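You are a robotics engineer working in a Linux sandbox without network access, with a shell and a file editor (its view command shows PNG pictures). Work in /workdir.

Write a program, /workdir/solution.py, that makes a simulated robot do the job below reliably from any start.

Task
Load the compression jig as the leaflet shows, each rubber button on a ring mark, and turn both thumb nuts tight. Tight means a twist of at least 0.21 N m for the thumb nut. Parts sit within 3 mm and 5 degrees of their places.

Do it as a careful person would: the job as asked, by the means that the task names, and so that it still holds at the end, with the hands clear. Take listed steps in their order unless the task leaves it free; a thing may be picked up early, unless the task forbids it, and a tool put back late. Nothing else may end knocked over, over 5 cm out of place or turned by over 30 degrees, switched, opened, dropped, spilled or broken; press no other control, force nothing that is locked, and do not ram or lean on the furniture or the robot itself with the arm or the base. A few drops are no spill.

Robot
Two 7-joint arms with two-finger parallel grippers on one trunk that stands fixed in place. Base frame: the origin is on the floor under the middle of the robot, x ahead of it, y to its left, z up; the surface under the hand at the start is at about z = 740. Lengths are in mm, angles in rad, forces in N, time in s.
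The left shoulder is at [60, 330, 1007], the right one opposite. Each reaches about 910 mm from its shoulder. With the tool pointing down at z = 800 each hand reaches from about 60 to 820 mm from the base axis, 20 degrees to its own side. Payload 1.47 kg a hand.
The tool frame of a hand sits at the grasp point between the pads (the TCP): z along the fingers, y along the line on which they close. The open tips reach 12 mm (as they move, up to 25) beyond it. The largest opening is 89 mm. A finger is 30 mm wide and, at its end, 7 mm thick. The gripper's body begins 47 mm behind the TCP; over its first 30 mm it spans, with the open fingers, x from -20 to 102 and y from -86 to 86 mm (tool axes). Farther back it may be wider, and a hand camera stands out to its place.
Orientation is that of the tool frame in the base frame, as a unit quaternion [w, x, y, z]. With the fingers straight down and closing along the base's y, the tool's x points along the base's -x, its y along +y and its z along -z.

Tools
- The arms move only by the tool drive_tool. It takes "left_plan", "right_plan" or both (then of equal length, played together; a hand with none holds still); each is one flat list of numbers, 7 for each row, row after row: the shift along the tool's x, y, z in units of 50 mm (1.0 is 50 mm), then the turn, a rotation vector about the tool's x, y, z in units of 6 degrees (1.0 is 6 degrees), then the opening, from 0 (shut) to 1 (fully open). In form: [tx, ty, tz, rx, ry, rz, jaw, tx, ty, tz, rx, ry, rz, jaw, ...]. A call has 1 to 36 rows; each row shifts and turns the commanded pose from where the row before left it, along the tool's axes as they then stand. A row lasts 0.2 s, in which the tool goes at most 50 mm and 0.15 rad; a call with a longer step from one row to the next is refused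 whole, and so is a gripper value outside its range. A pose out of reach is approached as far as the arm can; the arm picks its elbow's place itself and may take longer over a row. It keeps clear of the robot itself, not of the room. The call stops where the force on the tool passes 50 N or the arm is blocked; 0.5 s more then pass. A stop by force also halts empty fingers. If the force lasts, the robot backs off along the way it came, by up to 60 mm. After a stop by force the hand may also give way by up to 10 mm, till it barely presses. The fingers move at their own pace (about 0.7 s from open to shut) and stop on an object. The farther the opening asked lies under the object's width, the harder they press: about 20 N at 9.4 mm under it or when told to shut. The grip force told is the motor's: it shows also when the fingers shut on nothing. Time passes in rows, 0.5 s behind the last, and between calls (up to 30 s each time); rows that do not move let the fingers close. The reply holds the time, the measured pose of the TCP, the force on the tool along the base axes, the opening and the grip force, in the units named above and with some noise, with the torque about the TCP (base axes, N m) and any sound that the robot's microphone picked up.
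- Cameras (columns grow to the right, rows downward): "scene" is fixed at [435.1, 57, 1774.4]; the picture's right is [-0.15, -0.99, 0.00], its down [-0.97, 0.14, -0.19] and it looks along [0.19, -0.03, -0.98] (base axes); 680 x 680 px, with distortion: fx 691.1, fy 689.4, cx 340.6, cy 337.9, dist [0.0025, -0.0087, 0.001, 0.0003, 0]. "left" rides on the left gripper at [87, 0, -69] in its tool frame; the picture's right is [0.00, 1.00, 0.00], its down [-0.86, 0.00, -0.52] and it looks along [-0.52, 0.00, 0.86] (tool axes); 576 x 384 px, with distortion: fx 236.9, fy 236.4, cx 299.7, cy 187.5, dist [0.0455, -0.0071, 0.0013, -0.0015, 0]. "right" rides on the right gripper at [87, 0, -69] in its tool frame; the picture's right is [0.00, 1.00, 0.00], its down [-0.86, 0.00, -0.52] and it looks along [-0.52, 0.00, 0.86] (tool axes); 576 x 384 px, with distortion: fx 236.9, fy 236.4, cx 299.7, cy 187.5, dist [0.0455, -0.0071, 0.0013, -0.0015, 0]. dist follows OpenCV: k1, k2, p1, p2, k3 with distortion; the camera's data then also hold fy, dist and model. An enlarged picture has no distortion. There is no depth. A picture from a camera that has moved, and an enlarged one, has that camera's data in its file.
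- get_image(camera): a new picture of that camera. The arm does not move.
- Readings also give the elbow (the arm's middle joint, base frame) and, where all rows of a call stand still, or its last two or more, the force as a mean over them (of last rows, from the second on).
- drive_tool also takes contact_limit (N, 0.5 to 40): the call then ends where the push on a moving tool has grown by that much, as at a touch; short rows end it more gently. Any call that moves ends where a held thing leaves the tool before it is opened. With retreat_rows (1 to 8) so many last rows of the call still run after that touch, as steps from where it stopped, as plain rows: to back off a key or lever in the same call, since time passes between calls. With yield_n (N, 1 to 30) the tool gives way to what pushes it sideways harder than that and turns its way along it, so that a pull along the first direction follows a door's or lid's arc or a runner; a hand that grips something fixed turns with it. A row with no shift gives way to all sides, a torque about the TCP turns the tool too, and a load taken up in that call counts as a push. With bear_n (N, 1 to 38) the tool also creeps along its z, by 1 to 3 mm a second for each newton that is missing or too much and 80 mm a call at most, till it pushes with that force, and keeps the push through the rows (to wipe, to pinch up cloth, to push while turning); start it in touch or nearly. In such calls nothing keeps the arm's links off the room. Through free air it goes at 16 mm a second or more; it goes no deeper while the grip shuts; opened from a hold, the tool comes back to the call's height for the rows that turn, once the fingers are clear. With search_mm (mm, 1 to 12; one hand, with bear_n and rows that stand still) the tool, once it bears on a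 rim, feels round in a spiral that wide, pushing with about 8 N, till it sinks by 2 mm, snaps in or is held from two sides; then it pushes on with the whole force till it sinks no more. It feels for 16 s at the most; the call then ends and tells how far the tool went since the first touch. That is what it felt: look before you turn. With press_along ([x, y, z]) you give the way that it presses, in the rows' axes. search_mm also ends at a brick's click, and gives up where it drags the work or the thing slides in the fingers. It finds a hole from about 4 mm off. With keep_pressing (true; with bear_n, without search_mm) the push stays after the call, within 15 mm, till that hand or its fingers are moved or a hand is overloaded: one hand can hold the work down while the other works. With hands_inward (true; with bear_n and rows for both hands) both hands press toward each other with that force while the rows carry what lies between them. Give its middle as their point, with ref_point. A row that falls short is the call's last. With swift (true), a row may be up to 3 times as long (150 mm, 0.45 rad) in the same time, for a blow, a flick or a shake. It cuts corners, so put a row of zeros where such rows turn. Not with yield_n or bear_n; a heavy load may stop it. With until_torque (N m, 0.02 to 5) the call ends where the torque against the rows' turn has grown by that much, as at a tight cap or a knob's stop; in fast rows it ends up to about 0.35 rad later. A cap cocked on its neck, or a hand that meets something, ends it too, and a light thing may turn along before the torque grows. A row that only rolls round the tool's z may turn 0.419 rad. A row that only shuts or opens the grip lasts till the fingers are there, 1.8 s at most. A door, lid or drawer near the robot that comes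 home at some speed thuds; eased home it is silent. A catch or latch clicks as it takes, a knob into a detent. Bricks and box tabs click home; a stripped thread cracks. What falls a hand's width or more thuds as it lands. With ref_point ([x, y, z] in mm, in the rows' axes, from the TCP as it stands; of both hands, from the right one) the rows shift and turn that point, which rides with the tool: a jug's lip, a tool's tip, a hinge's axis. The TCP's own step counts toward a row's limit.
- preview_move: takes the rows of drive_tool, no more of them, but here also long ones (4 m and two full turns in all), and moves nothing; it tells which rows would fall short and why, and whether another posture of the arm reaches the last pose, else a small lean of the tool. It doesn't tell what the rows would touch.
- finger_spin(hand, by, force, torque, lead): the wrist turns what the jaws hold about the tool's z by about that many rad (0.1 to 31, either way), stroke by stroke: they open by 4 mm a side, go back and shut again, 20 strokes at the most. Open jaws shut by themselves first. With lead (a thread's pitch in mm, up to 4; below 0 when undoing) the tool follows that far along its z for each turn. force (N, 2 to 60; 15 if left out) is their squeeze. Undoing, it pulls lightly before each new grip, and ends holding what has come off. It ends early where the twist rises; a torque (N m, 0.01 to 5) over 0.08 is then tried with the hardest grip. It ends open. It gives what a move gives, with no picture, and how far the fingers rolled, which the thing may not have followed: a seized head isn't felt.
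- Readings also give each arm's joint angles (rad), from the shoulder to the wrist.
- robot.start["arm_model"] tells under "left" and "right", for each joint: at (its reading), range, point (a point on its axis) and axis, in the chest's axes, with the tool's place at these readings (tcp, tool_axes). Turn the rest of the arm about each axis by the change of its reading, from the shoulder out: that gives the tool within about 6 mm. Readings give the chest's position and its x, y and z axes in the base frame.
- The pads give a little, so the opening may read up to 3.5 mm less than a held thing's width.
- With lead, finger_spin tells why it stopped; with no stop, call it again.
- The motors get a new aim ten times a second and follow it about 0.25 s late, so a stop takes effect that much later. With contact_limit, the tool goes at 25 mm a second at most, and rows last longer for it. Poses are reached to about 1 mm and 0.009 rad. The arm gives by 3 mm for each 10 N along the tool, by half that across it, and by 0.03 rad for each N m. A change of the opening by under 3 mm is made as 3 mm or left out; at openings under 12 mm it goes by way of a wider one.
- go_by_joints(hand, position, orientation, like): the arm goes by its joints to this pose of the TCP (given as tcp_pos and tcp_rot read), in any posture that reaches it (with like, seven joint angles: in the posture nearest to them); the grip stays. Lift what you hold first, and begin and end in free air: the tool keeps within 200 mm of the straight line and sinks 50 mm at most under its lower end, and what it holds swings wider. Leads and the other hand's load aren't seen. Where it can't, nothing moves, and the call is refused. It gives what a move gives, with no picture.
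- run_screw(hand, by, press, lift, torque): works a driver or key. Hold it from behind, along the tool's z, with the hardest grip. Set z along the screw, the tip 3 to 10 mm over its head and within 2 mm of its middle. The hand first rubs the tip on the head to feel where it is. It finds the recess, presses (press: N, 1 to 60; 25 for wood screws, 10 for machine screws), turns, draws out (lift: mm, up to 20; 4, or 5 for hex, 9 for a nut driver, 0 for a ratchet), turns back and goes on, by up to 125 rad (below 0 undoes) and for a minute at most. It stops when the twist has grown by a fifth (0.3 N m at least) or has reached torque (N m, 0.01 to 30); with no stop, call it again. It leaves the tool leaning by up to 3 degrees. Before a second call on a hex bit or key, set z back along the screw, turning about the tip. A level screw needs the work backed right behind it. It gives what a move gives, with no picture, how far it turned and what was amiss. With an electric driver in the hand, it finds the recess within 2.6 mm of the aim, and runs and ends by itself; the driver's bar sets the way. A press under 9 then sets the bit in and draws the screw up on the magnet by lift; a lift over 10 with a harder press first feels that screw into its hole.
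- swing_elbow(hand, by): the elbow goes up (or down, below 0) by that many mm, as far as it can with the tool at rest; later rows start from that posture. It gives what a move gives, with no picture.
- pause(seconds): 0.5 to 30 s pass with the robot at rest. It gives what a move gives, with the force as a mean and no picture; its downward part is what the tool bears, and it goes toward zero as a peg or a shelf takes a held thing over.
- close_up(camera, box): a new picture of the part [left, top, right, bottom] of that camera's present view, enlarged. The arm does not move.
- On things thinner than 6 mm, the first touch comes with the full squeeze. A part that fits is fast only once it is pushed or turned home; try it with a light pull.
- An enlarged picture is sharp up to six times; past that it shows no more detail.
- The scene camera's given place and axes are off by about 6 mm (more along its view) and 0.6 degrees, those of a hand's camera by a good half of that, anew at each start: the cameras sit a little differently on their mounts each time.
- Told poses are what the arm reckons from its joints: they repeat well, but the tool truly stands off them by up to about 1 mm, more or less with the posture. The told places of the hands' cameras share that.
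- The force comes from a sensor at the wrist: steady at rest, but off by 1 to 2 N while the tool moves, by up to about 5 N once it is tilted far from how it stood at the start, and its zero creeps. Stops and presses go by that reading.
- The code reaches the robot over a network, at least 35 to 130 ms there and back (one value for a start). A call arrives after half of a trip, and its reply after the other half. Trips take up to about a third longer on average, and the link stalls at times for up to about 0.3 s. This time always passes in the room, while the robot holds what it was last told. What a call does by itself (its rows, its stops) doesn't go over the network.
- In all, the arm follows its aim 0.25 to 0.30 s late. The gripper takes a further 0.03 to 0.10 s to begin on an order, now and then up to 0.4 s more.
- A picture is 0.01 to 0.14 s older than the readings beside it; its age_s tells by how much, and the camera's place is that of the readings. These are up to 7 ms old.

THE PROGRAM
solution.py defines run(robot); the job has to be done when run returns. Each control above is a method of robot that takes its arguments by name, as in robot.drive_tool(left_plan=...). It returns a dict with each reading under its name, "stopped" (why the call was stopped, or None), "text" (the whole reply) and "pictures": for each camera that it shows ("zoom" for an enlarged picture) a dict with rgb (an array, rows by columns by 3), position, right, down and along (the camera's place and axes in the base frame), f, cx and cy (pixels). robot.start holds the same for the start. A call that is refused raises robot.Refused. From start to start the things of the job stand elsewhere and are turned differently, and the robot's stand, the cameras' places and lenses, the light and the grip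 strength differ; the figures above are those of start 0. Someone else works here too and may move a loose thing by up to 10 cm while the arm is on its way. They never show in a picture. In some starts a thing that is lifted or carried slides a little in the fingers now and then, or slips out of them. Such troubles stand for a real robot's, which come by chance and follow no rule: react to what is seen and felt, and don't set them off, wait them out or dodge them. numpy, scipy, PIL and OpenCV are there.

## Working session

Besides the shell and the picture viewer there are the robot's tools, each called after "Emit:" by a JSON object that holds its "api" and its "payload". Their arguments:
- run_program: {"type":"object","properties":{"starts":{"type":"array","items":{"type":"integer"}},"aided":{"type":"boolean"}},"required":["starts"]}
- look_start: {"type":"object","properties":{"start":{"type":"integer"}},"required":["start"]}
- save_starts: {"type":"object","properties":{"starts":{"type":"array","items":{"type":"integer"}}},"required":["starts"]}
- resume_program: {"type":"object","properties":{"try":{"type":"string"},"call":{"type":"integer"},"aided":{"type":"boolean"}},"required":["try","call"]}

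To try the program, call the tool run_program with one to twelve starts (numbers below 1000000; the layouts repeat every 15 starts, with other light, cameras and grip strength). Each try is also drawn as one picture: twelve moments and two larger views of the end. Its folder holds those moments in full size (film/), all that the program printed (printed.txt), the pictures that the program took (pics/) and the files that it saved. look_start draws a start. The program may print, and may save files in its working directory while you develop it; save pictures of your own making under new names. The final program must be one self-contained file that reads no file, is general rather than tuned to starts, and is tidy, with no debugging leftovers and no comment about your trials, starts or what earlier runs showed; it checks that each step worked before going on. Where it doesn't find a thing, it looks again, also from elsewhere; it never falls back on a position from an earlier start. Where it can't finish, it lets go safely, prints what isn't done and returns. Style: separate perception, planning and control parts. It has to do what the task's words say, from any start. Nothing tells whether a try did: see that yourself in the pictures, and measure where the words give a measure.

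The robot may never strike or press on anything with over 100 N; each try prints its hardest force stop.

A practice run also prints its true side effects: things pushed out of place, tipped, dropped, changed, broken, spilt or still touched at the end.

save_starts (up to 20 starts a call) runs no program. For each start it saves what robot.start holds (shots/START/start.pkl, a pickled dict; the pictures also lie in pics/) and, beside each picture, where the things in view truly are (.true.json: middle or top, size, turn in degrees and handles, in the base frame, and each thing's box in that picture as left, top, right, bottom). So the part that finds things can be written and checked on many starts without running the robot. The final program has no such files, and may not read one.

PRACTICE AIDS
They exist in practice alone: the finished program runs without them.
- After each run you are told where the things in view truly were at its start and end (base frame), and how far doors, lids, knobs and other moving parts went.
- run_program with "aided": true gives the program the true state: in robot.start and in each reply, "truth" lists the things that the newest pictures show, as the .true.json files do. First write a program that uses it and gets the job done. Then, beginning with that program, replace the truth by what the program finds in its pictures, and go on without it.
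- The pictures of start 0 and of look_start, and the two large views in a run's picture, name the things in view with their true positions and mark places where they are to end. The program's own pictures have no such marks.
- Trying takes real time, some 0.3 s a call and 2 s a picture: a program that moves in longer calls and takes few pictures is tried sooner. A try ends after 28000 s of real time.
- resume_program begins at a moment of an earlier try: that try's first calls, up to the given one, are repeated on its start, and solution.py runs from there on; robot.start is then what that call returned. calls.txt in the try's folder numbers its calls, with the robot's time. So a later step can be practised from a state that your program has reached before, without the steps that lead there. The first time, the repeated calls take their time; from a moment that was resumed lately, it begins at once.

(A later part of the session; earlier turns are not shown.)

```bash
cd /workdir; ls -la . src dev runs; wc -l src/*.py dev/*.py; cat src/a_head.py src/b_view.py
```

```text
.:
total 76
drwxr-xr-x  8 agent agent  4096 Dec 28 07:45 .
drwxr-xr-x 22 root  root   4096 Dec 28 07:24 ..
drwxr-xr-x  2 agent agent  4096 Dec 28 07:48 dev
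-rw-r--r--  1 agent agent   420 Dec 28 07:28 mont.py
drwxr-xr-x  2 agent agent  4096 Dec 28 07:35 pics
drwxr-xr-x 14 agent agent  4096 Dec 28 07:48 runs
drwxr-xr-x 37 agent agent  4096 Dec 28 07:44 shots
-rw-r--r--  1 agent agent 39480 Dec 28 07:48 solution.py
drwxr-xr-x  2 agent agent  4096 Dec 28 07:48 src
drwxr-xr-x  3 agent agent  4096 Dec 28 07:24 start0

dev:
total 68
drwxr-xr-x 2 agent agent 4096 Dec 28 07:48 .
drwxr-xr-x 8 agent agent 4096 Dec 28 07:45 ..
-rw-r--r-- 1 agent agent 1542 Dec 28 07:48 dbg.py
-rw-r--r-- 1 agent agent 1186 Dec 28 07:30 e1.py
-rw-r--r-- 1 agent agent 1586 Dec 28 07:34 e2.py
-rw-r--r-- 1 agent agent  571 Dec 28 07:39 e3.py
-rw-r--r-- 1 agent agent  574 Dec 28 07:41 e4.py
-rw-r--r-- 1 agent agent 3783 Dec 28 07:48 e5.py
-rw-r--r-- 1 agent agent 4797 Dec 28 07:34 lib.py
-rw-r--r-- 1 agent agent 1352 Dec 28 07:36 m1.py
-rw-r--r-- 1 agent agent 2415 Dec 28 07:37 m2.py
-rw-r--r-- 1 agent agent  756 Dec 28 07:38 m3.py
-rw-r--r-- 1 agent agent  783 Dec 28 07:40 m4.py
-rw-r--r-- 1 agent agent 1383 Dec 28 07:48 off.py
-rw-r--r-- 1 agent agent 1530 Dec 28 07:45 t1.py
-rw-r--r-- 1 agent agent 2557 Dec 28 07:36 vis0.py

runs:
total 56
drwxr-xr-x 14 agent agent 4096 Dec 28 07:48 .
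drwxr-xr-x  8 agent agent 4096 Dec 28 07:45 ..
drwxr-xr-x  4 agent agent 4096 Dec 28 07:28 002_start4
drwxr-xr-x  4 agent agent 4096 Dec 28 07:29 003_start4
drwxr-xr-x  4 agent agent 4096 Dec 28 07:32 004_start4
drwxr-xr-x  4 agent agent 4096 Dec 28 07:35 005_start4
drwxr-xr-x  4 agent agent 4096 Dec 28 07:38 006_start4
drwxr-xr-x  4 agent agent 4096 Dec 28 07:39 007_start4
drwxr-xr-x  4 agent agent 4096 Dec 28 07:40 008_start4
drwxr-xr-x  4 agent agent 4096 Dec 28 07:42 009_start0
drwxr-xr-x  4 agent agent 4096 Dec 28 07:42 009_start3
drwxr-xr-x  4 agent agent 4096 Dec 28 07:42 009_start6
drwxr-xr-x  4 agent agent 4096 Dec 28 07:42 009_start7
drwxr-xr-x  4 agent agent 4096 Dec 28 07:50 011_start4

src:
total 48
drwxr-xr-x 2 agent agent 4096 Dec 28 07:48 .
drwxr-xr-x 8 agent agent 4096 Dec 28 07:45 ..
-rw-r--r-- 1 agent agent 3477 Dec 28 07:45 a_head.py
-rw-r--r-- 1 agent agent 9423 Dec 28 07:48 b_view.py
-rw-r--r-- 1 agent agent 8065 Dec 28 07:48 c_fit.py
-rw-r--r-- 1 agent agent 7340 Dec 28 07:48 d_plan.py
-rw-r--r-- 1 agent agent 5850 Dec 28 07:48 e_ctrl.py
  129 src/a_head.py
  205 src/b_view.py
  166 src/c_fit.py
  163 src/d_plan.py
  138 src/e_ctrl.py
   28 dev/dbg.py
   32 dev/e1.py
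   33 dev/e2.py
   12 dev/e3.py
   12 dev/e4.py
   62 dev/e5.py
   81 dev/lib.py
   31 dev/m1.py
   46 dev/m2.py
   11 dev/m3.py
   12 dev/m4.py
   22 dev/off.py
   27 dev/t1.py
   46 dev/vis0.py
 1256 total
"""Load the compression jig as its leaflet shows and tighten both thumb nuts.

The file has four parts: perception (pictures to poses), planning (poses to
postures and paths), control (postures to robot calls) and the job itself.
Lengths are in mm and forces in N; headings and leans are in degrees.
"""
from dataclasses import dataclass, field, replace

import cv2
import numpy as np
from scipy import ndimage
from scipy.optimize import least_squares
from scipy.spatial.transform import Rotation

# ---------------------------------------------------------------------------
# The kit and the robot
# ---------------------------------------------------------------------------

LAYERS = ("black", "red", "green")      # the leaflet's order, from the base up
TABLE = 740.0
UP = np.array([0.0, 0.0, 1.0])


@dataclass(frozen=True)
class Shape:
    """Size of a round part; face and bore are the radii of its flat top."""
    radius: float
    height: float
    face: float
    bore: float = 0.0


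BUTTON = Shape(14.5, 12.5, 14.3)
SHAPES = {"black": BUTTON, "red": BUTTON, "green": BUTTON,
          "spacer": Shape(12.0, 9.4, 11.4, 6.2),
          "nut": Shape(15.0, 17.0, 14.2, 5.25)}
KIT = {"black": 3, "red": 3, "green": 3, "spacer": 6, "nut": 2, "plate": 3}

BASE_SIZE = (200.0, 76.0, 16.0)
PLATE_SIZE = (180.0, 46.0, 8.0)
RACK_HEIGHT = 14.0
MARK_RADIUS = 16.2
MARKS = (-38.0, 0.0, 38.0)              # along the base or a plate
STUDS = (-72.0, 72.0)
STUD_RADIUS = 5.0
STUD_LENGTH = 73.5                      # above the base's top
PLATE_BORE = 6.0


def unit(degrees):
    """Level unit vector with this bearing."""
    angle = np.radians(degrees)
    return np.array([np.cos(angle), np.sin(angle), 0.0])


def bearing(vector):
    return float(np.degrees(np.arctan2(vector[1], vector[0])))


def wrap(degrees, period=360.0):
    return (degrees + period / 2) % period - period / 2


def apart(a, b):
    """Level distance between two points."""
    return float(np.hypot(a[0] - b[0], a[1] - b[1]))


def at_height(point, z):
    return np.array([point[0], point[1], z], float)


def turn(vector):
    return Rotation.from_rotvec(vector).as_matrix()


def turn_vector(matrix):
    return Rotation.from_matrix(matrix).as_rotvec()


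@dataclass(frozen=True, eq=False)
class Pose:
    """A place and the axes (as columns) of a frame."""
    p: np.ndarray
    R: np.ndarray = field(default_factory=lambda: np.eye(3))

    @staticmethod
    def level(point, yaw=0.0):
        return Pose(np.array(point, float), turn(UP * np.radians(yaw)))

    @property
    def yaw(self):
        return bearing(self.R[:, 0])

    @property
    def tilt(self):
        return float(np.degrees(np.arccos(np.clip(self.R[2, 2], -1, 1))))

    def __matmul__(self, other):
        return Pose(self.p + self.R @ other.p, self.R @ other.R)

    def inverse(self):
        return Pose(-self.R.T @ self.p, self.R.T)

    def shifted(self, shift):
        return Pose(self.p + shift, self.R)

    def to_world(self, points):
        return self.p + np.asarray(points, float) @ self.R.T

    def to_local(self, points):
        return (np.asarray(points, float) - self.p) @ self.R

    def along(self, distance, above=0.0):
        return self.to_world([distance, 0.0, above])


@dataclass(eq=False)
class Thing:
    """A part as it was last seen; its pose is the middle of its top face."""
    kind: str
    pose: Pose
    score: float = 1.0

    @property
    def p(self):
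        return self.pose.p


# ---------------------------------------------------------------------------
# Perception
# ---------------------------------------------------------------------------

class View:
    """A picture and its camera, corrected by the error of the camera's mount."""

    def __init__(self, picture, mount=np.zeros(6)):
        self.rgb = picture["rgb"].astype(np.float32)
        left, _, right = np.linalg.svd(np.array([picture[k] for k in ("right", "down", "along")], float).T)
        self.told = Pose(np.array(picture["position"], float), left @ right)
        self.focal = np.array([picture["f"], picture.get("fy", picture["f"])], float)
        self.centre = np.array([picture["cx"], picture["cy"]], float) - 0.5
        self.dist = np.array(picture.get("dist", np.zeros(5)), float)
        self.remount(mount)

    def remount(self, mount):
        self.camera = self.told @ Pose(mount[:3], turn(mount[3:]))

    def project(self, points):
        local = self.camera.to_local(points)
        depth = np.maximum(local[..., 2], 1e-3)
        x, y = np.clip(local[..., 0] / depth, -2, 2), np.clip(local[..., 1] / depth, -2, 2)
        k1, k2, p1, p2, k3 = self.dist
        r2 = x * x + y * y
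        gain = 1 + r2 * (k1 + r2 * (k2 + r2 * k3))
        bent = (x * gain + 2 * p1 * x * y + p2 * (r2 + 2 * x * x),
                y * gain + 2 * p2 * x * y + p1 * (r2 + 2 * y * y))
        return np.stack(bent, -1) * self.focal + self.centre

    def sample(self, points):
        """Colours at a two-dimensional array of points; NaN where they are not in sight."""
        pixels = self.project(points).astype(np.float32)
        return cv2.remap(self.rgb, pixels[..., 0], pixels[..., 1], cv2.INTER_LINEAR,
                         borderValue=(np.nan,) * 3)

    def hide(self, solids):
        """Blank what these convex solids, given by their corners, cover."""
        mask = np.zeros(self.rgb.shape[:2], np.uint8)
        for corners in solids:
            cv2.fillConvexPoly(mask, cv2.convexHull(np.round(self.project(corners)).astype(np.int32)), 1)
        self.rgb[mask > 0] = np.nan

    def lift(self, point, z):
        """The point at height z on the line of sight through a point."""
        ray = point - self.camera.p
        return self.camera.p + ray * (z - self.camera.p[2]) / ray[2]

    def pixel_size(self, point):
        return float(self.camera.to_local(point)[2] / self.focal[0])


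class Grid:
    """A level raster; rows run along x and columns along y."""

    def __init__(self, middle, half, step=1.0):
        self.step = step
        counts = np.round(np.broadcast_to(half, 2) / step).astype(int)
        self.corner = np.array(middle[:2], float) - counts * step
        self.shape = tuple(2 * counts + 1)

    def points(self, z):
        x, y = (self.corner[k] + self.step * np.arange(self.shape[k]) for k in (0, 1))
        return np.stack(np.broadcast_arrays(x[:, None], y[None, :], z), -1)

    def point(self, cell, z):
        return at_height(self.corner + self.step * np.array(cell), z)

    def read(self, image, points):
        cells = np.round((np.asarray(points)[..., :2] - self.corner) / self.step).astype(int)
        cells = np.clip(cells, 0, np.array(self.shape) - 1)
        return image[cells[..., 0], cells[..., 1]]

    def offsets(self, radius):
        n = int(np.ceil(radius / self.step))
        return np.mgrid[-n:n + 1, -n:n + 1] * self.step

    def band_mean(self, image, inner, outer):
        """For each cell, the mean of the image over a band round it."""
        distance = np.hypot(*self.offsets(outer))
        kernel = ((distance >= inner) & (distance <= outer)).astype(np.float32)
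        return cv2.filter2D(image.astype(np.float32), -1, kernel / kernel.sum())

    def circle_score(self, edges, radius):
        """For each cell, how well the edges run along a circle round it (1 at best)."""
        dx, dy = self.offsets(radius + 2 * self.step)
        band = np.exp(-0.5 * ((np.hypot(dx, dy) - radius) / (0.6 * self.step)) ** 2)
        kernel = band / band.sum() * np.exp(2j * np.arctan2(dy, dx))
        return sum(cv2.filter2D(part(edges).astype(np.float32), -1, part(kernel).astype(np.float32))
                   for part in (np.real, np.imag))

    def peaks(self, score, least, spacing):
        """Cells where the score has a local peak, the best first."""
        size = 2 * int(spacing / self.step) + 1
        cells = np.argwhere((score >= least) & (score == ndimage.maximum_filter(score, size)))
        kept = []
        for cell in sorted(map(tuple, cells), key=lambda c: -score[c]):
            if all(apart(cell, other) * self.step > spacing for other in kept):
                kept.append(cell)
        return kept


def tone(rgb):
    """Brightness on a scale where a step's size does not depend on the exposure."""
    return np.log(np.maximum(rgb, 0) + 12.0)


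def slopes(image, sigma):
    return [ndimage.gaussian_filter(image, (sigma, sigma, 0), order=order, truncate=2.5)
            for order in ((1, 0, 0), (0, 1, 0))]


def edge_field(rgb, sigma=0.8, faint=0.02):
    """Edge directions as complex numbers of twice their angle, of length near 1 on any clear edge."""
    gx, gy = slopes(tone(rgb), sigma)
    doubled = ((gx + 1j * gy) ** 2).mean(-1)
    return np.nan_to_num(doubled) / np.nan_to_num((gx ** 2 + gy ** 2).mean(-1) + faint ** 2, nan=1.0)


def line_field(rgb, sigma=1.0, faint=0.01):
    """The same for thin dark lines."""
    grey = tone(rgb).mean(-1)
    xx, xy, yy = (ndimage.gaussian_filter(grey, sigma, order=order, truncate=3)
                  for order in ((2, 0), (1, 1), (0, 2)))
    doubled = np.nan_to_num(xx - yy + 2j * xy)
    return doubled / (abs(doubled) + faint) * (xx + yy > 0)


def table_colour(rgb):
    """The prevailing colour of a top-down picture of the bench."""
    colours = rgb[::3, ::3].reshape(-1, 3)
    colours = colours[np.isfinite(colours[:, 0])]
    if len(colours) < 20:
        return np.full(3, 128.0)
    grey = colours.mean(1)
    return np.maximum(np.median(colours[grey >= np.percentile(grey, 40)], axis=0), 1.0)


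def colour_masks(rgb, white):
    """Where each coloured kind of part shows, given the bench's colour."""
    r, g, b = np.moveaxis(np.nan_to_num(rgb / white, nan=1.0), -1, 0)
    green = (g > 1.3 * r) & (g > 1.08 * b)
    red = (r > 1.75 * g) & (b > 0.55 * g)
    brass = (b < 0.55 * g) & (r > 0.95 * g) & (r < 1.75 * g)
    black = (np.maximum(np.maximum(r, g), b) < 0.40) & ~(green | red | brass)
    return {"black": black, "red": red, "green": green, "nut": brass}


def find_round_parts(view, grid, floor, white):
    """Buttons, nuts and spacers that stand at the height floor."""
    found = []
    middle = floor + 0.6 * BUTTON.height
    rgb = view.sample(grid.points(middle))
    masks = colour_masks(rgb, white)
    for kind, mask in masks.items():
        shape = SHAPES[kind]
        score = (grid.band_mean(mask, shape.bore and shape.bore + 3, shape.radius - 1)
                 - grid.band_mean(mask, shape.radius + 3, shape.radius + 9))
        for cell in grid.peaks(ndimage.gaussian_filter(score, 1.0), 0.6, 20):
            point = view.lift(grid.point(cell, middle), floor + 0.55 * shape.height)
            found.append(Thing(kind, Pose(at_height(point, floor + shape.height)), float(score[cell])))
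    shape = SHAPES["spacer"]
    top = floor + shape.height
    edges = edge_field(view.sample(grid.points(top)))
    rim, bore = (grid.circle_score(edges, radius) for radius in (shape.radius - 0.3, shape.bore))
    score = np.sqrt(np.maximum(rim, 0) * np.maximum(bore, 0))
    for cell in grid.peaks(score, 0.35, 18):
        point = grid.point(cell, top)
        if all(apart(point, other.p) > 18 for other in found):
            found.append(Thing("spacer", Pose(point), float(score[cell])))
    return found


def find_marked_bars(view, grid, z):
    """The base and the plates, by their rows of three ring marks at about the height z."""
    rgb = view.sample(grid.points(z))
    rings = grid.circle_score(line_field(rgb), MARK_RADIUS)
    holes = ndimage.maximum_filter(grid.circle_score(edge_field(rgb), PLATE_BORE), 5)
    marks = [grid.point(cell, z) for cell in grid.peaks(rings, 0.2, 15)]
    rows = []
    for i, first in enumerate(marks):
        for last in marks[:i]:
            pose = Pose.level((first + last) / 2, bearing(last - first) % 180)
            if abs(apart(first, last) - 2 * MARKS[2]) < 4:
                score = min(grid.read(rings, pose.along(mark)) for mark in MARKS)
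                bored = min(grid.read(holes, pose.along(stud)) for stud in STUDS)
                rows.append(Thing("plate" if bored > 0.45 else "base", pose, float(score)))
    found = []
    for row in sorted(rows, key=lambda thing: -thing.score):
        if row.score > 0.12 and all(apart(row.p, other.p) > 44 for other in found):
            found.append(row)
    return found


def bare_bench(rgb, white):
    """The bench's free surface: the largest smooth patch of its colour."""
    gx, gy = slopes(tone(rgb), 1.2)
    relative = cv2.blur(np.nan_to_num(rgb), (5, 5)) / white
    grey = relative.mean(-1)
    plain = (np.hypot(gx.mean(-1), gy.mean(-1)) < 0.022) & (np.ptp(relative, axis=-1) < 0.09 * grey)
    labels, count = ndimage.label(ndimage.binary_opening(plain & (grey > 0.6) & (grey < 1.25), iterations=3))
    sizes = np.bincount(labels.ravel(), minlength=2)[1:]
    return labels == 1 + sizes.argmax()
```

```bash
cd /workdir; cat src/c_fit.py src/d_plan.py
```

```text
@dataclass(frozen=True)
class Circle:
    """A circle on a part's top: a drawn "line", the "rim" of a face or a "bore" in it."""
    along: float
    radius: float
    look: str


MARK_CIRCLES = tuple(Circle(mark, MARK_RADIUS, "line") for mark in MARKS)
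PLATE_CIRCLES = MARK_CIRCLES + tuple(Circle(stud, PLATE_BORE, "bore") for stud in STUDS)


def face_circles(kind):
    shape = SHAPES[kind]
    rim = (Circle(0.0, shape.face, "rim"),)
    return rim + (Circle(0.0, shape.bore, "bore"),) if shape.bore else rim


def arc(centre, radius, first=0.0, last=360.0, count=72):
    return np.asarray(centre, float) + radius * np.array([unit(a) for a in np.linspace(first, last, count)])


def match_outline(view, middle, curves, reach, step, field_of=edge_field):
    """Slide curves (point lists round the level middle) to where the picture's edges follow them.

    Returns the middle's best place and the score there.
    """
    flat = [np.array([view.lift(point, middle[2]) for point in curve]) - middle for curve in curves]
    size = max(abs(curve[:, :2]).max() for curve in flat) + 4 * step
    half = int(np.ceil(size / step))
    kernel = np.zeros((2 * half + 1,) * 2, complex)
    for curve in flat:
        tangents = np.gradient(curve[:, 0] + 1j * curve[:, 1])
        cells = np.round(curve[:, :2] / step).astype(int) + half
        np.add.at(kernel, tuple(cells.T), -(tangents / abs(tangents)) ** 2 / sum(map(len, flat)))
    grid = Grid(middle, (half + int(reach / step)) * step, step)
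    edges = field_of(view.sample(grid.points(middle[2])))
    score = sum(cv2.matchTemplate(part(edges).astype(np.float32), part(kernel).astype(np.float32), cv2.TM_CCORR)
                for part in (np.real, np.imag))
    score = ndimage.gaussian_filter(score, 0.8)
    cell = np.unravel_index(score.argmax(), score.shape)
    return grid.point(np.add(cell, half), middle[2]), float(score[cell])


def trace_circle(view, pose, circle, span, count=60):
    """Lines of sight (camera axes) to a circle's points, and the share of it that is in sight."""
    pixel = view.pixel_size(pose.along(circle.along))
    step = pixel / 2
    offsets = np.arange(-span - 3 * pixel, span + 3 * pixel, step)
    offsets = offsets[::-1] if circle.look == "bore" else offsets
    spokes = arc(np.zeros(3), 1.0, 0, 360, 3 * count + 1)[:-1]
    points = pose.to_world([circle.along, 0, 0] + spokes[:, None] * (circle.radius + offsets)[:, None])
    profile = tone(view.sample(points)).reshape(count, 3, -1, 3).mean(1)
    if circle.look == "line":
        width = max(0.3, 0.8 * pixel) / step
        response = ndimage.gaussian_filter1d(profile.mean(-1), width, axis=1, order=2, truncate=3) * width ** 2
    else:
        response = np.linalg.norm(ndimage.gaussian_filter1d(profile, 2.0, axis=1, order=1, truncate=3), axis=-1)
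    inside = abs(offsets) <= span
    seen = np.isfinite(response[:, inside]).all(1)
    if not seen.any():
        return np.zeros((0, 3)), 0.0
    noise = np.percentile(abs(response[seen][:, inside]), 20)
    rays = []
    for spoke in np.flatnonzero(seen):
        line = np.nan_to_num(response[spoke])
        least = max(0.04, 0.9 * line[inside].max()) if circle.look == "line" else \
            max(0.003, min(3.0 * noise, 0.9 * line[inside].max()), 0.15 * line[inside].max())
        tops = np.flatnonzero(inside[1:-1] & (line[1:-1] > least) & (line[1:-1] >= line[:-2]) & (line[1:-1] > line[2:]))
        if len(tops):
            before, top, after = line[tops[0]:tops[0] + 3]
            part = 0.5 * (before - after) / (before - 2 * top + after)
            row = points[3 * spoke + 1, tops[0] + 1:tops[0] + 3]
            rays.append(view.camera.to_local(row[0] + part * (row[1] - row[0])))
    return np.reshape(rays, (-1, 3)), float(seen.mean())


def circle_misses(camera, pose, circle, rays):
    """How far outside the circle each line of sight meets its plane."""
    eye = pose.to_local(camera.p)
    rays = rays @ camera.R.T @ pose.R
    hits = eye - rays * (eye[2] / rays[:, 2:])
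    return np.hypot(hits[:, 0] - circle.along, hits[:, 1]) - circle.radius


def fit_circles(view, guess, circles, freedom, spans=(1.5, 0.7)):
    """Refine a pose by its circles; freedom is the spread of x, y, z and of the turns about them.

    Returns the pose and the share of the circles' length that agrees with it.
    """
    spread = np.concatenate([freedom[:3], np.radians(freedom[3:])])
    scale = max(0.08, 0.3 * view.pixel_size(guess.p))

    def posed(x):
        change = x * spread
        return Pose(guess.p + change[:3], turn(change[3:]) @ guess.R)

    def misses(x):
        return np.concatenate([circle_misses(view.camera, posed(x), circle, rays) for circle, rays in traced])

    def cost(x):
        scaled = misses(x) / scale
        return np.concatenate([0.5 * np.sign(scaled) * np.sqrt(np.log1p(scaled ** 2)), x])

    x = np.zeros(6)
    for span in spans:
        traced = [(circle, trace_circle(view, posed(x), circle, max(span, 5 * scale))[0]) for circle in circles]
        if sum(len(rays) for _, rays in traced) < 12:
            return guess, 0.0
        x = least_squares(cost, x, diff_step=1e-4, max_nfev=40).x
    return posed(x), float((abs(misses(x)) < 2.5 * scale).sum() / (60 * len(circles)))


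def locate_marks(view, guess, reach, turns=(0.0,), freedom=(3, 3, 3, 0, 0, 3), circles=MARK_CIRCLES):
    """The pose of the base's or a plate's top from its ring marks, sought round a guess."""
    step = max(0.35, 0.8 * view.pixel_size(guess.p))
    tries = []
    for angle in turns:
        pose = Pose(guess.p, turn(UP * np.radians(angle)) @ guess.R)
        curves = [pose.to_world(arc([mark, 0, 0], MARK_RADIUS, count=120)) for mark in MARKS]
        middle, score = match_outline(view, pose.p, curves, reach, step, line_field)
        tries.append((score, Pose(middle, pose.R)))
    best = max(tries, key=lambda entry: entry[0])[1]
    return fit_circles(view, best, circles, np.array(freedom, float), (2.2, 1.2, 0.7))


def locate_stud(view, guess, shank, reach=2.5):
    """The middle of a stud's end, by its chamfer and by the sides of this length of its shank."""
    away = bearing(guess - view.camera.p)
    curves = [arc(guess, STUD_RADIUS - 1.04), arc(guess - UP, STUD_RADIUS - 0.04)]
    curves += [guess + STUD_RADIUS * unit(away + side) - UP * np.linspace(1, shank, 24)[:, None] for side in (-90, 90)]
    step = max(0.08, view.pixel_size(guess))
    return match_outline(view, guess, curves, reach, step, lambda rgb: edge_field(rgb, 1.0, 0.012))


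def locate_round_part(view, kind, guess, reach, freedom):
    """The pose of a round part's top face, sought round a guess, and how well it fits."""
    shape = SHAPES[kind]
    away = bearing(guess.p - view.camera.p)
    curves = [guess.to_world(arc(np.zeros(3), circle.radius)) for circle in face_circles(kind)]
    if not shape.bore:
        curves.append(arc(guess.p - guess.R[:, 2] * shape.height, shape.radius, away + 100, away + 260, 32))
    middle, _ = match_outline(view, guess.p, curves, reach, max(0.25, 0.8 * view.pixel_size(guess.p)))
    return fit_circles(view, Pose(middle, guess.R), face_circles(kind), np.array(freedom, float))


def calibrate_mount(sightings):
    """The error of a hand camera's mount and the base's pose, from (view, pose) sightings of its marks."""
    traced = [(view, circle, trace_circle(view, pose, circle, 1.0)[0])
              for view, pose in sightings for circle in MARK_CIRCLES]
    start = sightings[0][1]
    spread = np.array([5, 5, 6, 0.007, 0.007, 0.007, 50, 50, 0.7, 20])

    def unpack(x):
        x = x * spread
        return x[:6], Pose.level(at_height(start.p, TABLE + BASE_SIZE[2]) + x[6:9], start.yaw + x[9])

    def misses(x):
        mount, base = unpack(x)
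        lens = Pose(mount[:3], turn(mount[3:]))
        return np.concatenate([circle_misses(view.told @ lens, base, circle, rays) for view, circle, rays in traced])

    x = least_squares(lambda x: np.concatenate([misses(x), x]), np.zeros(10), loss="soft_l1").x
    return (*unpack(x), float(np.median(abs(misses(x)))))


# ---------------------------------------------------------------------------
# Planning
# ---------------------------------------------------------------------------

SHOULDERS = {"left": np.array([60.0, 330.0, 1007.0]), "right": np.array([60.0, -330.0, 1007.0])}
ARM_SPAN = 649.0                        # shoulder to wrist, stretched
WRIST_BACK, WRIST_ASIDE = 247.0, 76.0   # the wrist's place, seen from the TCP
WIDE_OPEN = 89.0
FINGER_WIDTH = 30.0
CAMERA_AT = np.array([87.0, 0.0, -69.0])
CAMERA_SLANT = 31.2                     # of its view against the fingers


@dataclass(frozen=True, eq=False)
class Stance:
    """A tool pose with the jaws level: the camera's side faces the heading, and the fingers lean that way."""
    p: np.ndarray
    heading: float
    lean: float

    @property
    def pose(self):
        ahead, lean = unit(self.heading), np.radians(self.lean)
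        x = ahead * np.cos(lean) + UP * np.sin(lean)
        z = ahead * np.sin(lean) - UP * np.cos(lean)
        return Pose(self.p, np.column_stack([x, unit(self.heading - 90), z]))

    def shifted(self, shift):
        return replace(self, p=self.p + shift)

    def toward(self, other, share):
        return Stance(*(a + share * (b - a) for a, b in
                        ((self.p, other.p), (self.heading, other.heading), (self.lean, other.lean))))


def outward(side, point):
    """The bearing of a point from a shoulder."""
    return bearing(point - SHOULDERS[side])


def reach_margin(side, stance):
    """How far the arm is from being stretched."""
    axis = stance.pose.R[:, 2]
    line = stance.p - WRIST_BACK * axis - SHOULDERS[side]
    along = line @ axis
    return ARM_SPAN - float(np.hypot(np.linalg.norm(line - along * axis) - WRIST_ASIDE, along))


def within_reach(side, stance, margin=5.0):
    """The stance, drawn toward the shoulder as far as the arm needs."""
    while reach_margin(side, stance) < margin and apart(stance.p, SHOULDERS[side]) > 300:
        stance = stance.shifted(-2.0 * unit(outward(side, stance.p)))
    return stance


def tip_length(opening):
    """How far the fingers reach beyond the TCP; they swing on links."""
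    return 25.1 - 56.0 + np.sqrt(56.0 ** 2 - ((opening - 17.0) / 2) ** 2)


def hand_boxes(opening):
    """The hand as boxes (low corner, high corner) in the tool's frame."""
    tip, gap = tip_length(opening), opening / 2
    finger = [((-15, gap, tip - 44), (15, gap + 7, tip)),
              ((-10, gap, tip - 44), (10, gap + 14, tip - 7)),
              ((-15, gap, -36), (15, gap + 30, tip - 40)),
              ((-15, gap, -80), (15, gap + 52, -30))]
    mirrored = [((x0, -y1, z0), (x1, -y0, z1)) for (x0, y0, z0), (x1, y1, z1) in finger]
    body = [((-22, -50, -80), (22, 50, -47)), ((-38, -52, -200), (38, 52, -80)),
            ((-58, -18, -124), (-30, 18, -80)), ((30, -16, -130), (112, 16, -65))]
    return np.array(finger + mirrored + body, float)


def finger_solids(tool, opening, margin):
    """Corners of the fingers and their links, as they stand before the hand's camera."""
    tip, gap = tip_length(opening), opening / 2 - margin
    wide = 15.0 + margin
    outlines = [[(gap, tip + margin), (gap + 7 + 2 * margin, tip + margin), (gap, tip - 44), (gap + 9, tip - 44)],
                [(gap + 5, tip - 7), (gap + 15 + 2 * margin, tip - 7), (gap, -45), (gap + 19 + 2 * margin, tip - 42)],
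                [(gap, tip - 42), (gap + 19 + 2 * margin, tip - 40), (gap + 56, -45), (gap - 2, -45)]]
    return [tool.to_world([(x, sign * y, z) for x in (-half, half) for y, z in outline])
            for outline, half in zip(outlines, (wide, wide - 4, wide)) for sign in (-1, 1)]


def column(point, radius, low, high):
    """Points on an upright cylinder."""
    levels = np.linspace(low, high, int((high - low) / 6) + 2)
    return np.concatenate([arc(at_height(point, z), radius, count=int(radius) + 5) for z in levels])


def slab(pose, size):
    """Points on the top and the sides of a box whose top's middle has this pose."""
    x, y = (np.linspace(-side / 2, side / 2, int(side / 7) + 2) for side in size[:2])
    top = np.array([(a, b, 0.0) for a in x for b in y])
    rim = top[(abs(top[:, 0]) == x[-1]) | (abs(top[:, 1]) == y[-1])]
    return pose.to_world(np.concatenate([top] + [rim - UP * z for z in np.arange(7.0, size[2], 7.0)]))


def thing_points(thing):
    if thing.kind == "plate":
        return slab(thing.pose, (*PLATE_SIZE[:2], thing.p[2] - TABLE))
    shape = SHAPES[thing.kind]
    return column(thing.p, shape.radius, thing.p[2] - shape.height + 3, thing.p[2])


def clearance(stance, boxes, points):
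    """The least distance from the points to boxes in the tool's frame."""
    if not len(points):
        return np.inf
    local = stance.pose.to_local(points)[:, None]
    outside = np.maximum(np.maximum(boxes[:, 0] - local, local - boxes[:, 1]), 0)
    return float(np.sqrt((outside ** 2).sum(-1).min()))


def near(points, place, radius=150.0):
    return points[np.hypot(*(points[:, :2] - place[:2]).T) < radius]


def grasp_stance(kind, top, heading, lean):
    """Where the tool holds a part whose top's middle is at top."""
    tool = Stance(np.zeros(3), heading, lean).pose
    slope = np.sin(np.radians(lean))
    if kind == "plate":
        width, aside, depth = PLATE_SIZE[1], 0.0, PLATE_SIZE[2] + 1.0
    else:
        shape = SHAPES[kind]
        width, aside = 2 * shape.radius, min(7.0, 0.35 * lean)
        depth = shape.height - (4.0 if kind == "nut" else 1.6) - (FINGER_WIDTH / 2 - aside) * slope
    return Stance(top - UP * depth + aside * tool.R[:, 0] - tip_length(width) * tool.R[:, 2], heading, lean)


def grip_width(kind):
    return PLATE_SIZE[1] if kind == "plate" else 2 * SHAPES[kind].radius


def camera_stance(side, target, heading, lean, distance, slant=CAMERA_SLANT - 8.0):
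    """A stance from which the hand's camera sees the target, clear of the fingers."""
    axes = Stance(np.zeros(3), heading, lean).pose.R
    sight = np.array([-np.sin(np.radians(slant)), 0.0, np.cos(np.radians(slant))])
    return within_reach(side, Stance(target - axes @ (CAMERA_AT + distance * sight), heading, lean), 10.0)


def route(side, start, goal, boxes, points, lowest):
    """Stances from start to goal, no higher than lowest (the TCP's height) and the things under way need."""
    count = int(max(apart(start.p, goal.p) / 14, abs(goal.heading - start.heading) / 4,
                    abs(goal.lean - start.lean) / 4)) + 2
    way = [start.toward(goal, share) for share in np.linspace(0, 1, count)]
    heights = []
    for stance in way:
        around = near(points, stance.p, 190)
        z = lowest
        while z < TABLE + 260 and clearance(within_reach(side, replace(stance, p=at_height(stance.p, z))),
                                            boxes, around) < 16:
            z += 8
        heights.append(z)
    heights = ndimage.maximum_filter1d(np.array(heights), 5, mode="nearest")
    heights[0], heights[-1] = max(heights[0], start.p[2]), max(heights[-1], goal.p[2])
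    steps = abs(np.arange(count)[:, None] - np.arange(count))
    heights = (heights - 14.0 * steps).max(1)
    heights = np.minimum(np.maximum.accumulate(heights), np.maximum.accumulate(heights[::-1])[::-1])
    return [within_reach(side, replace(stance, p=at_height(stance.p, z))) for stance, z in zip(way, heights)] + [goal]
```

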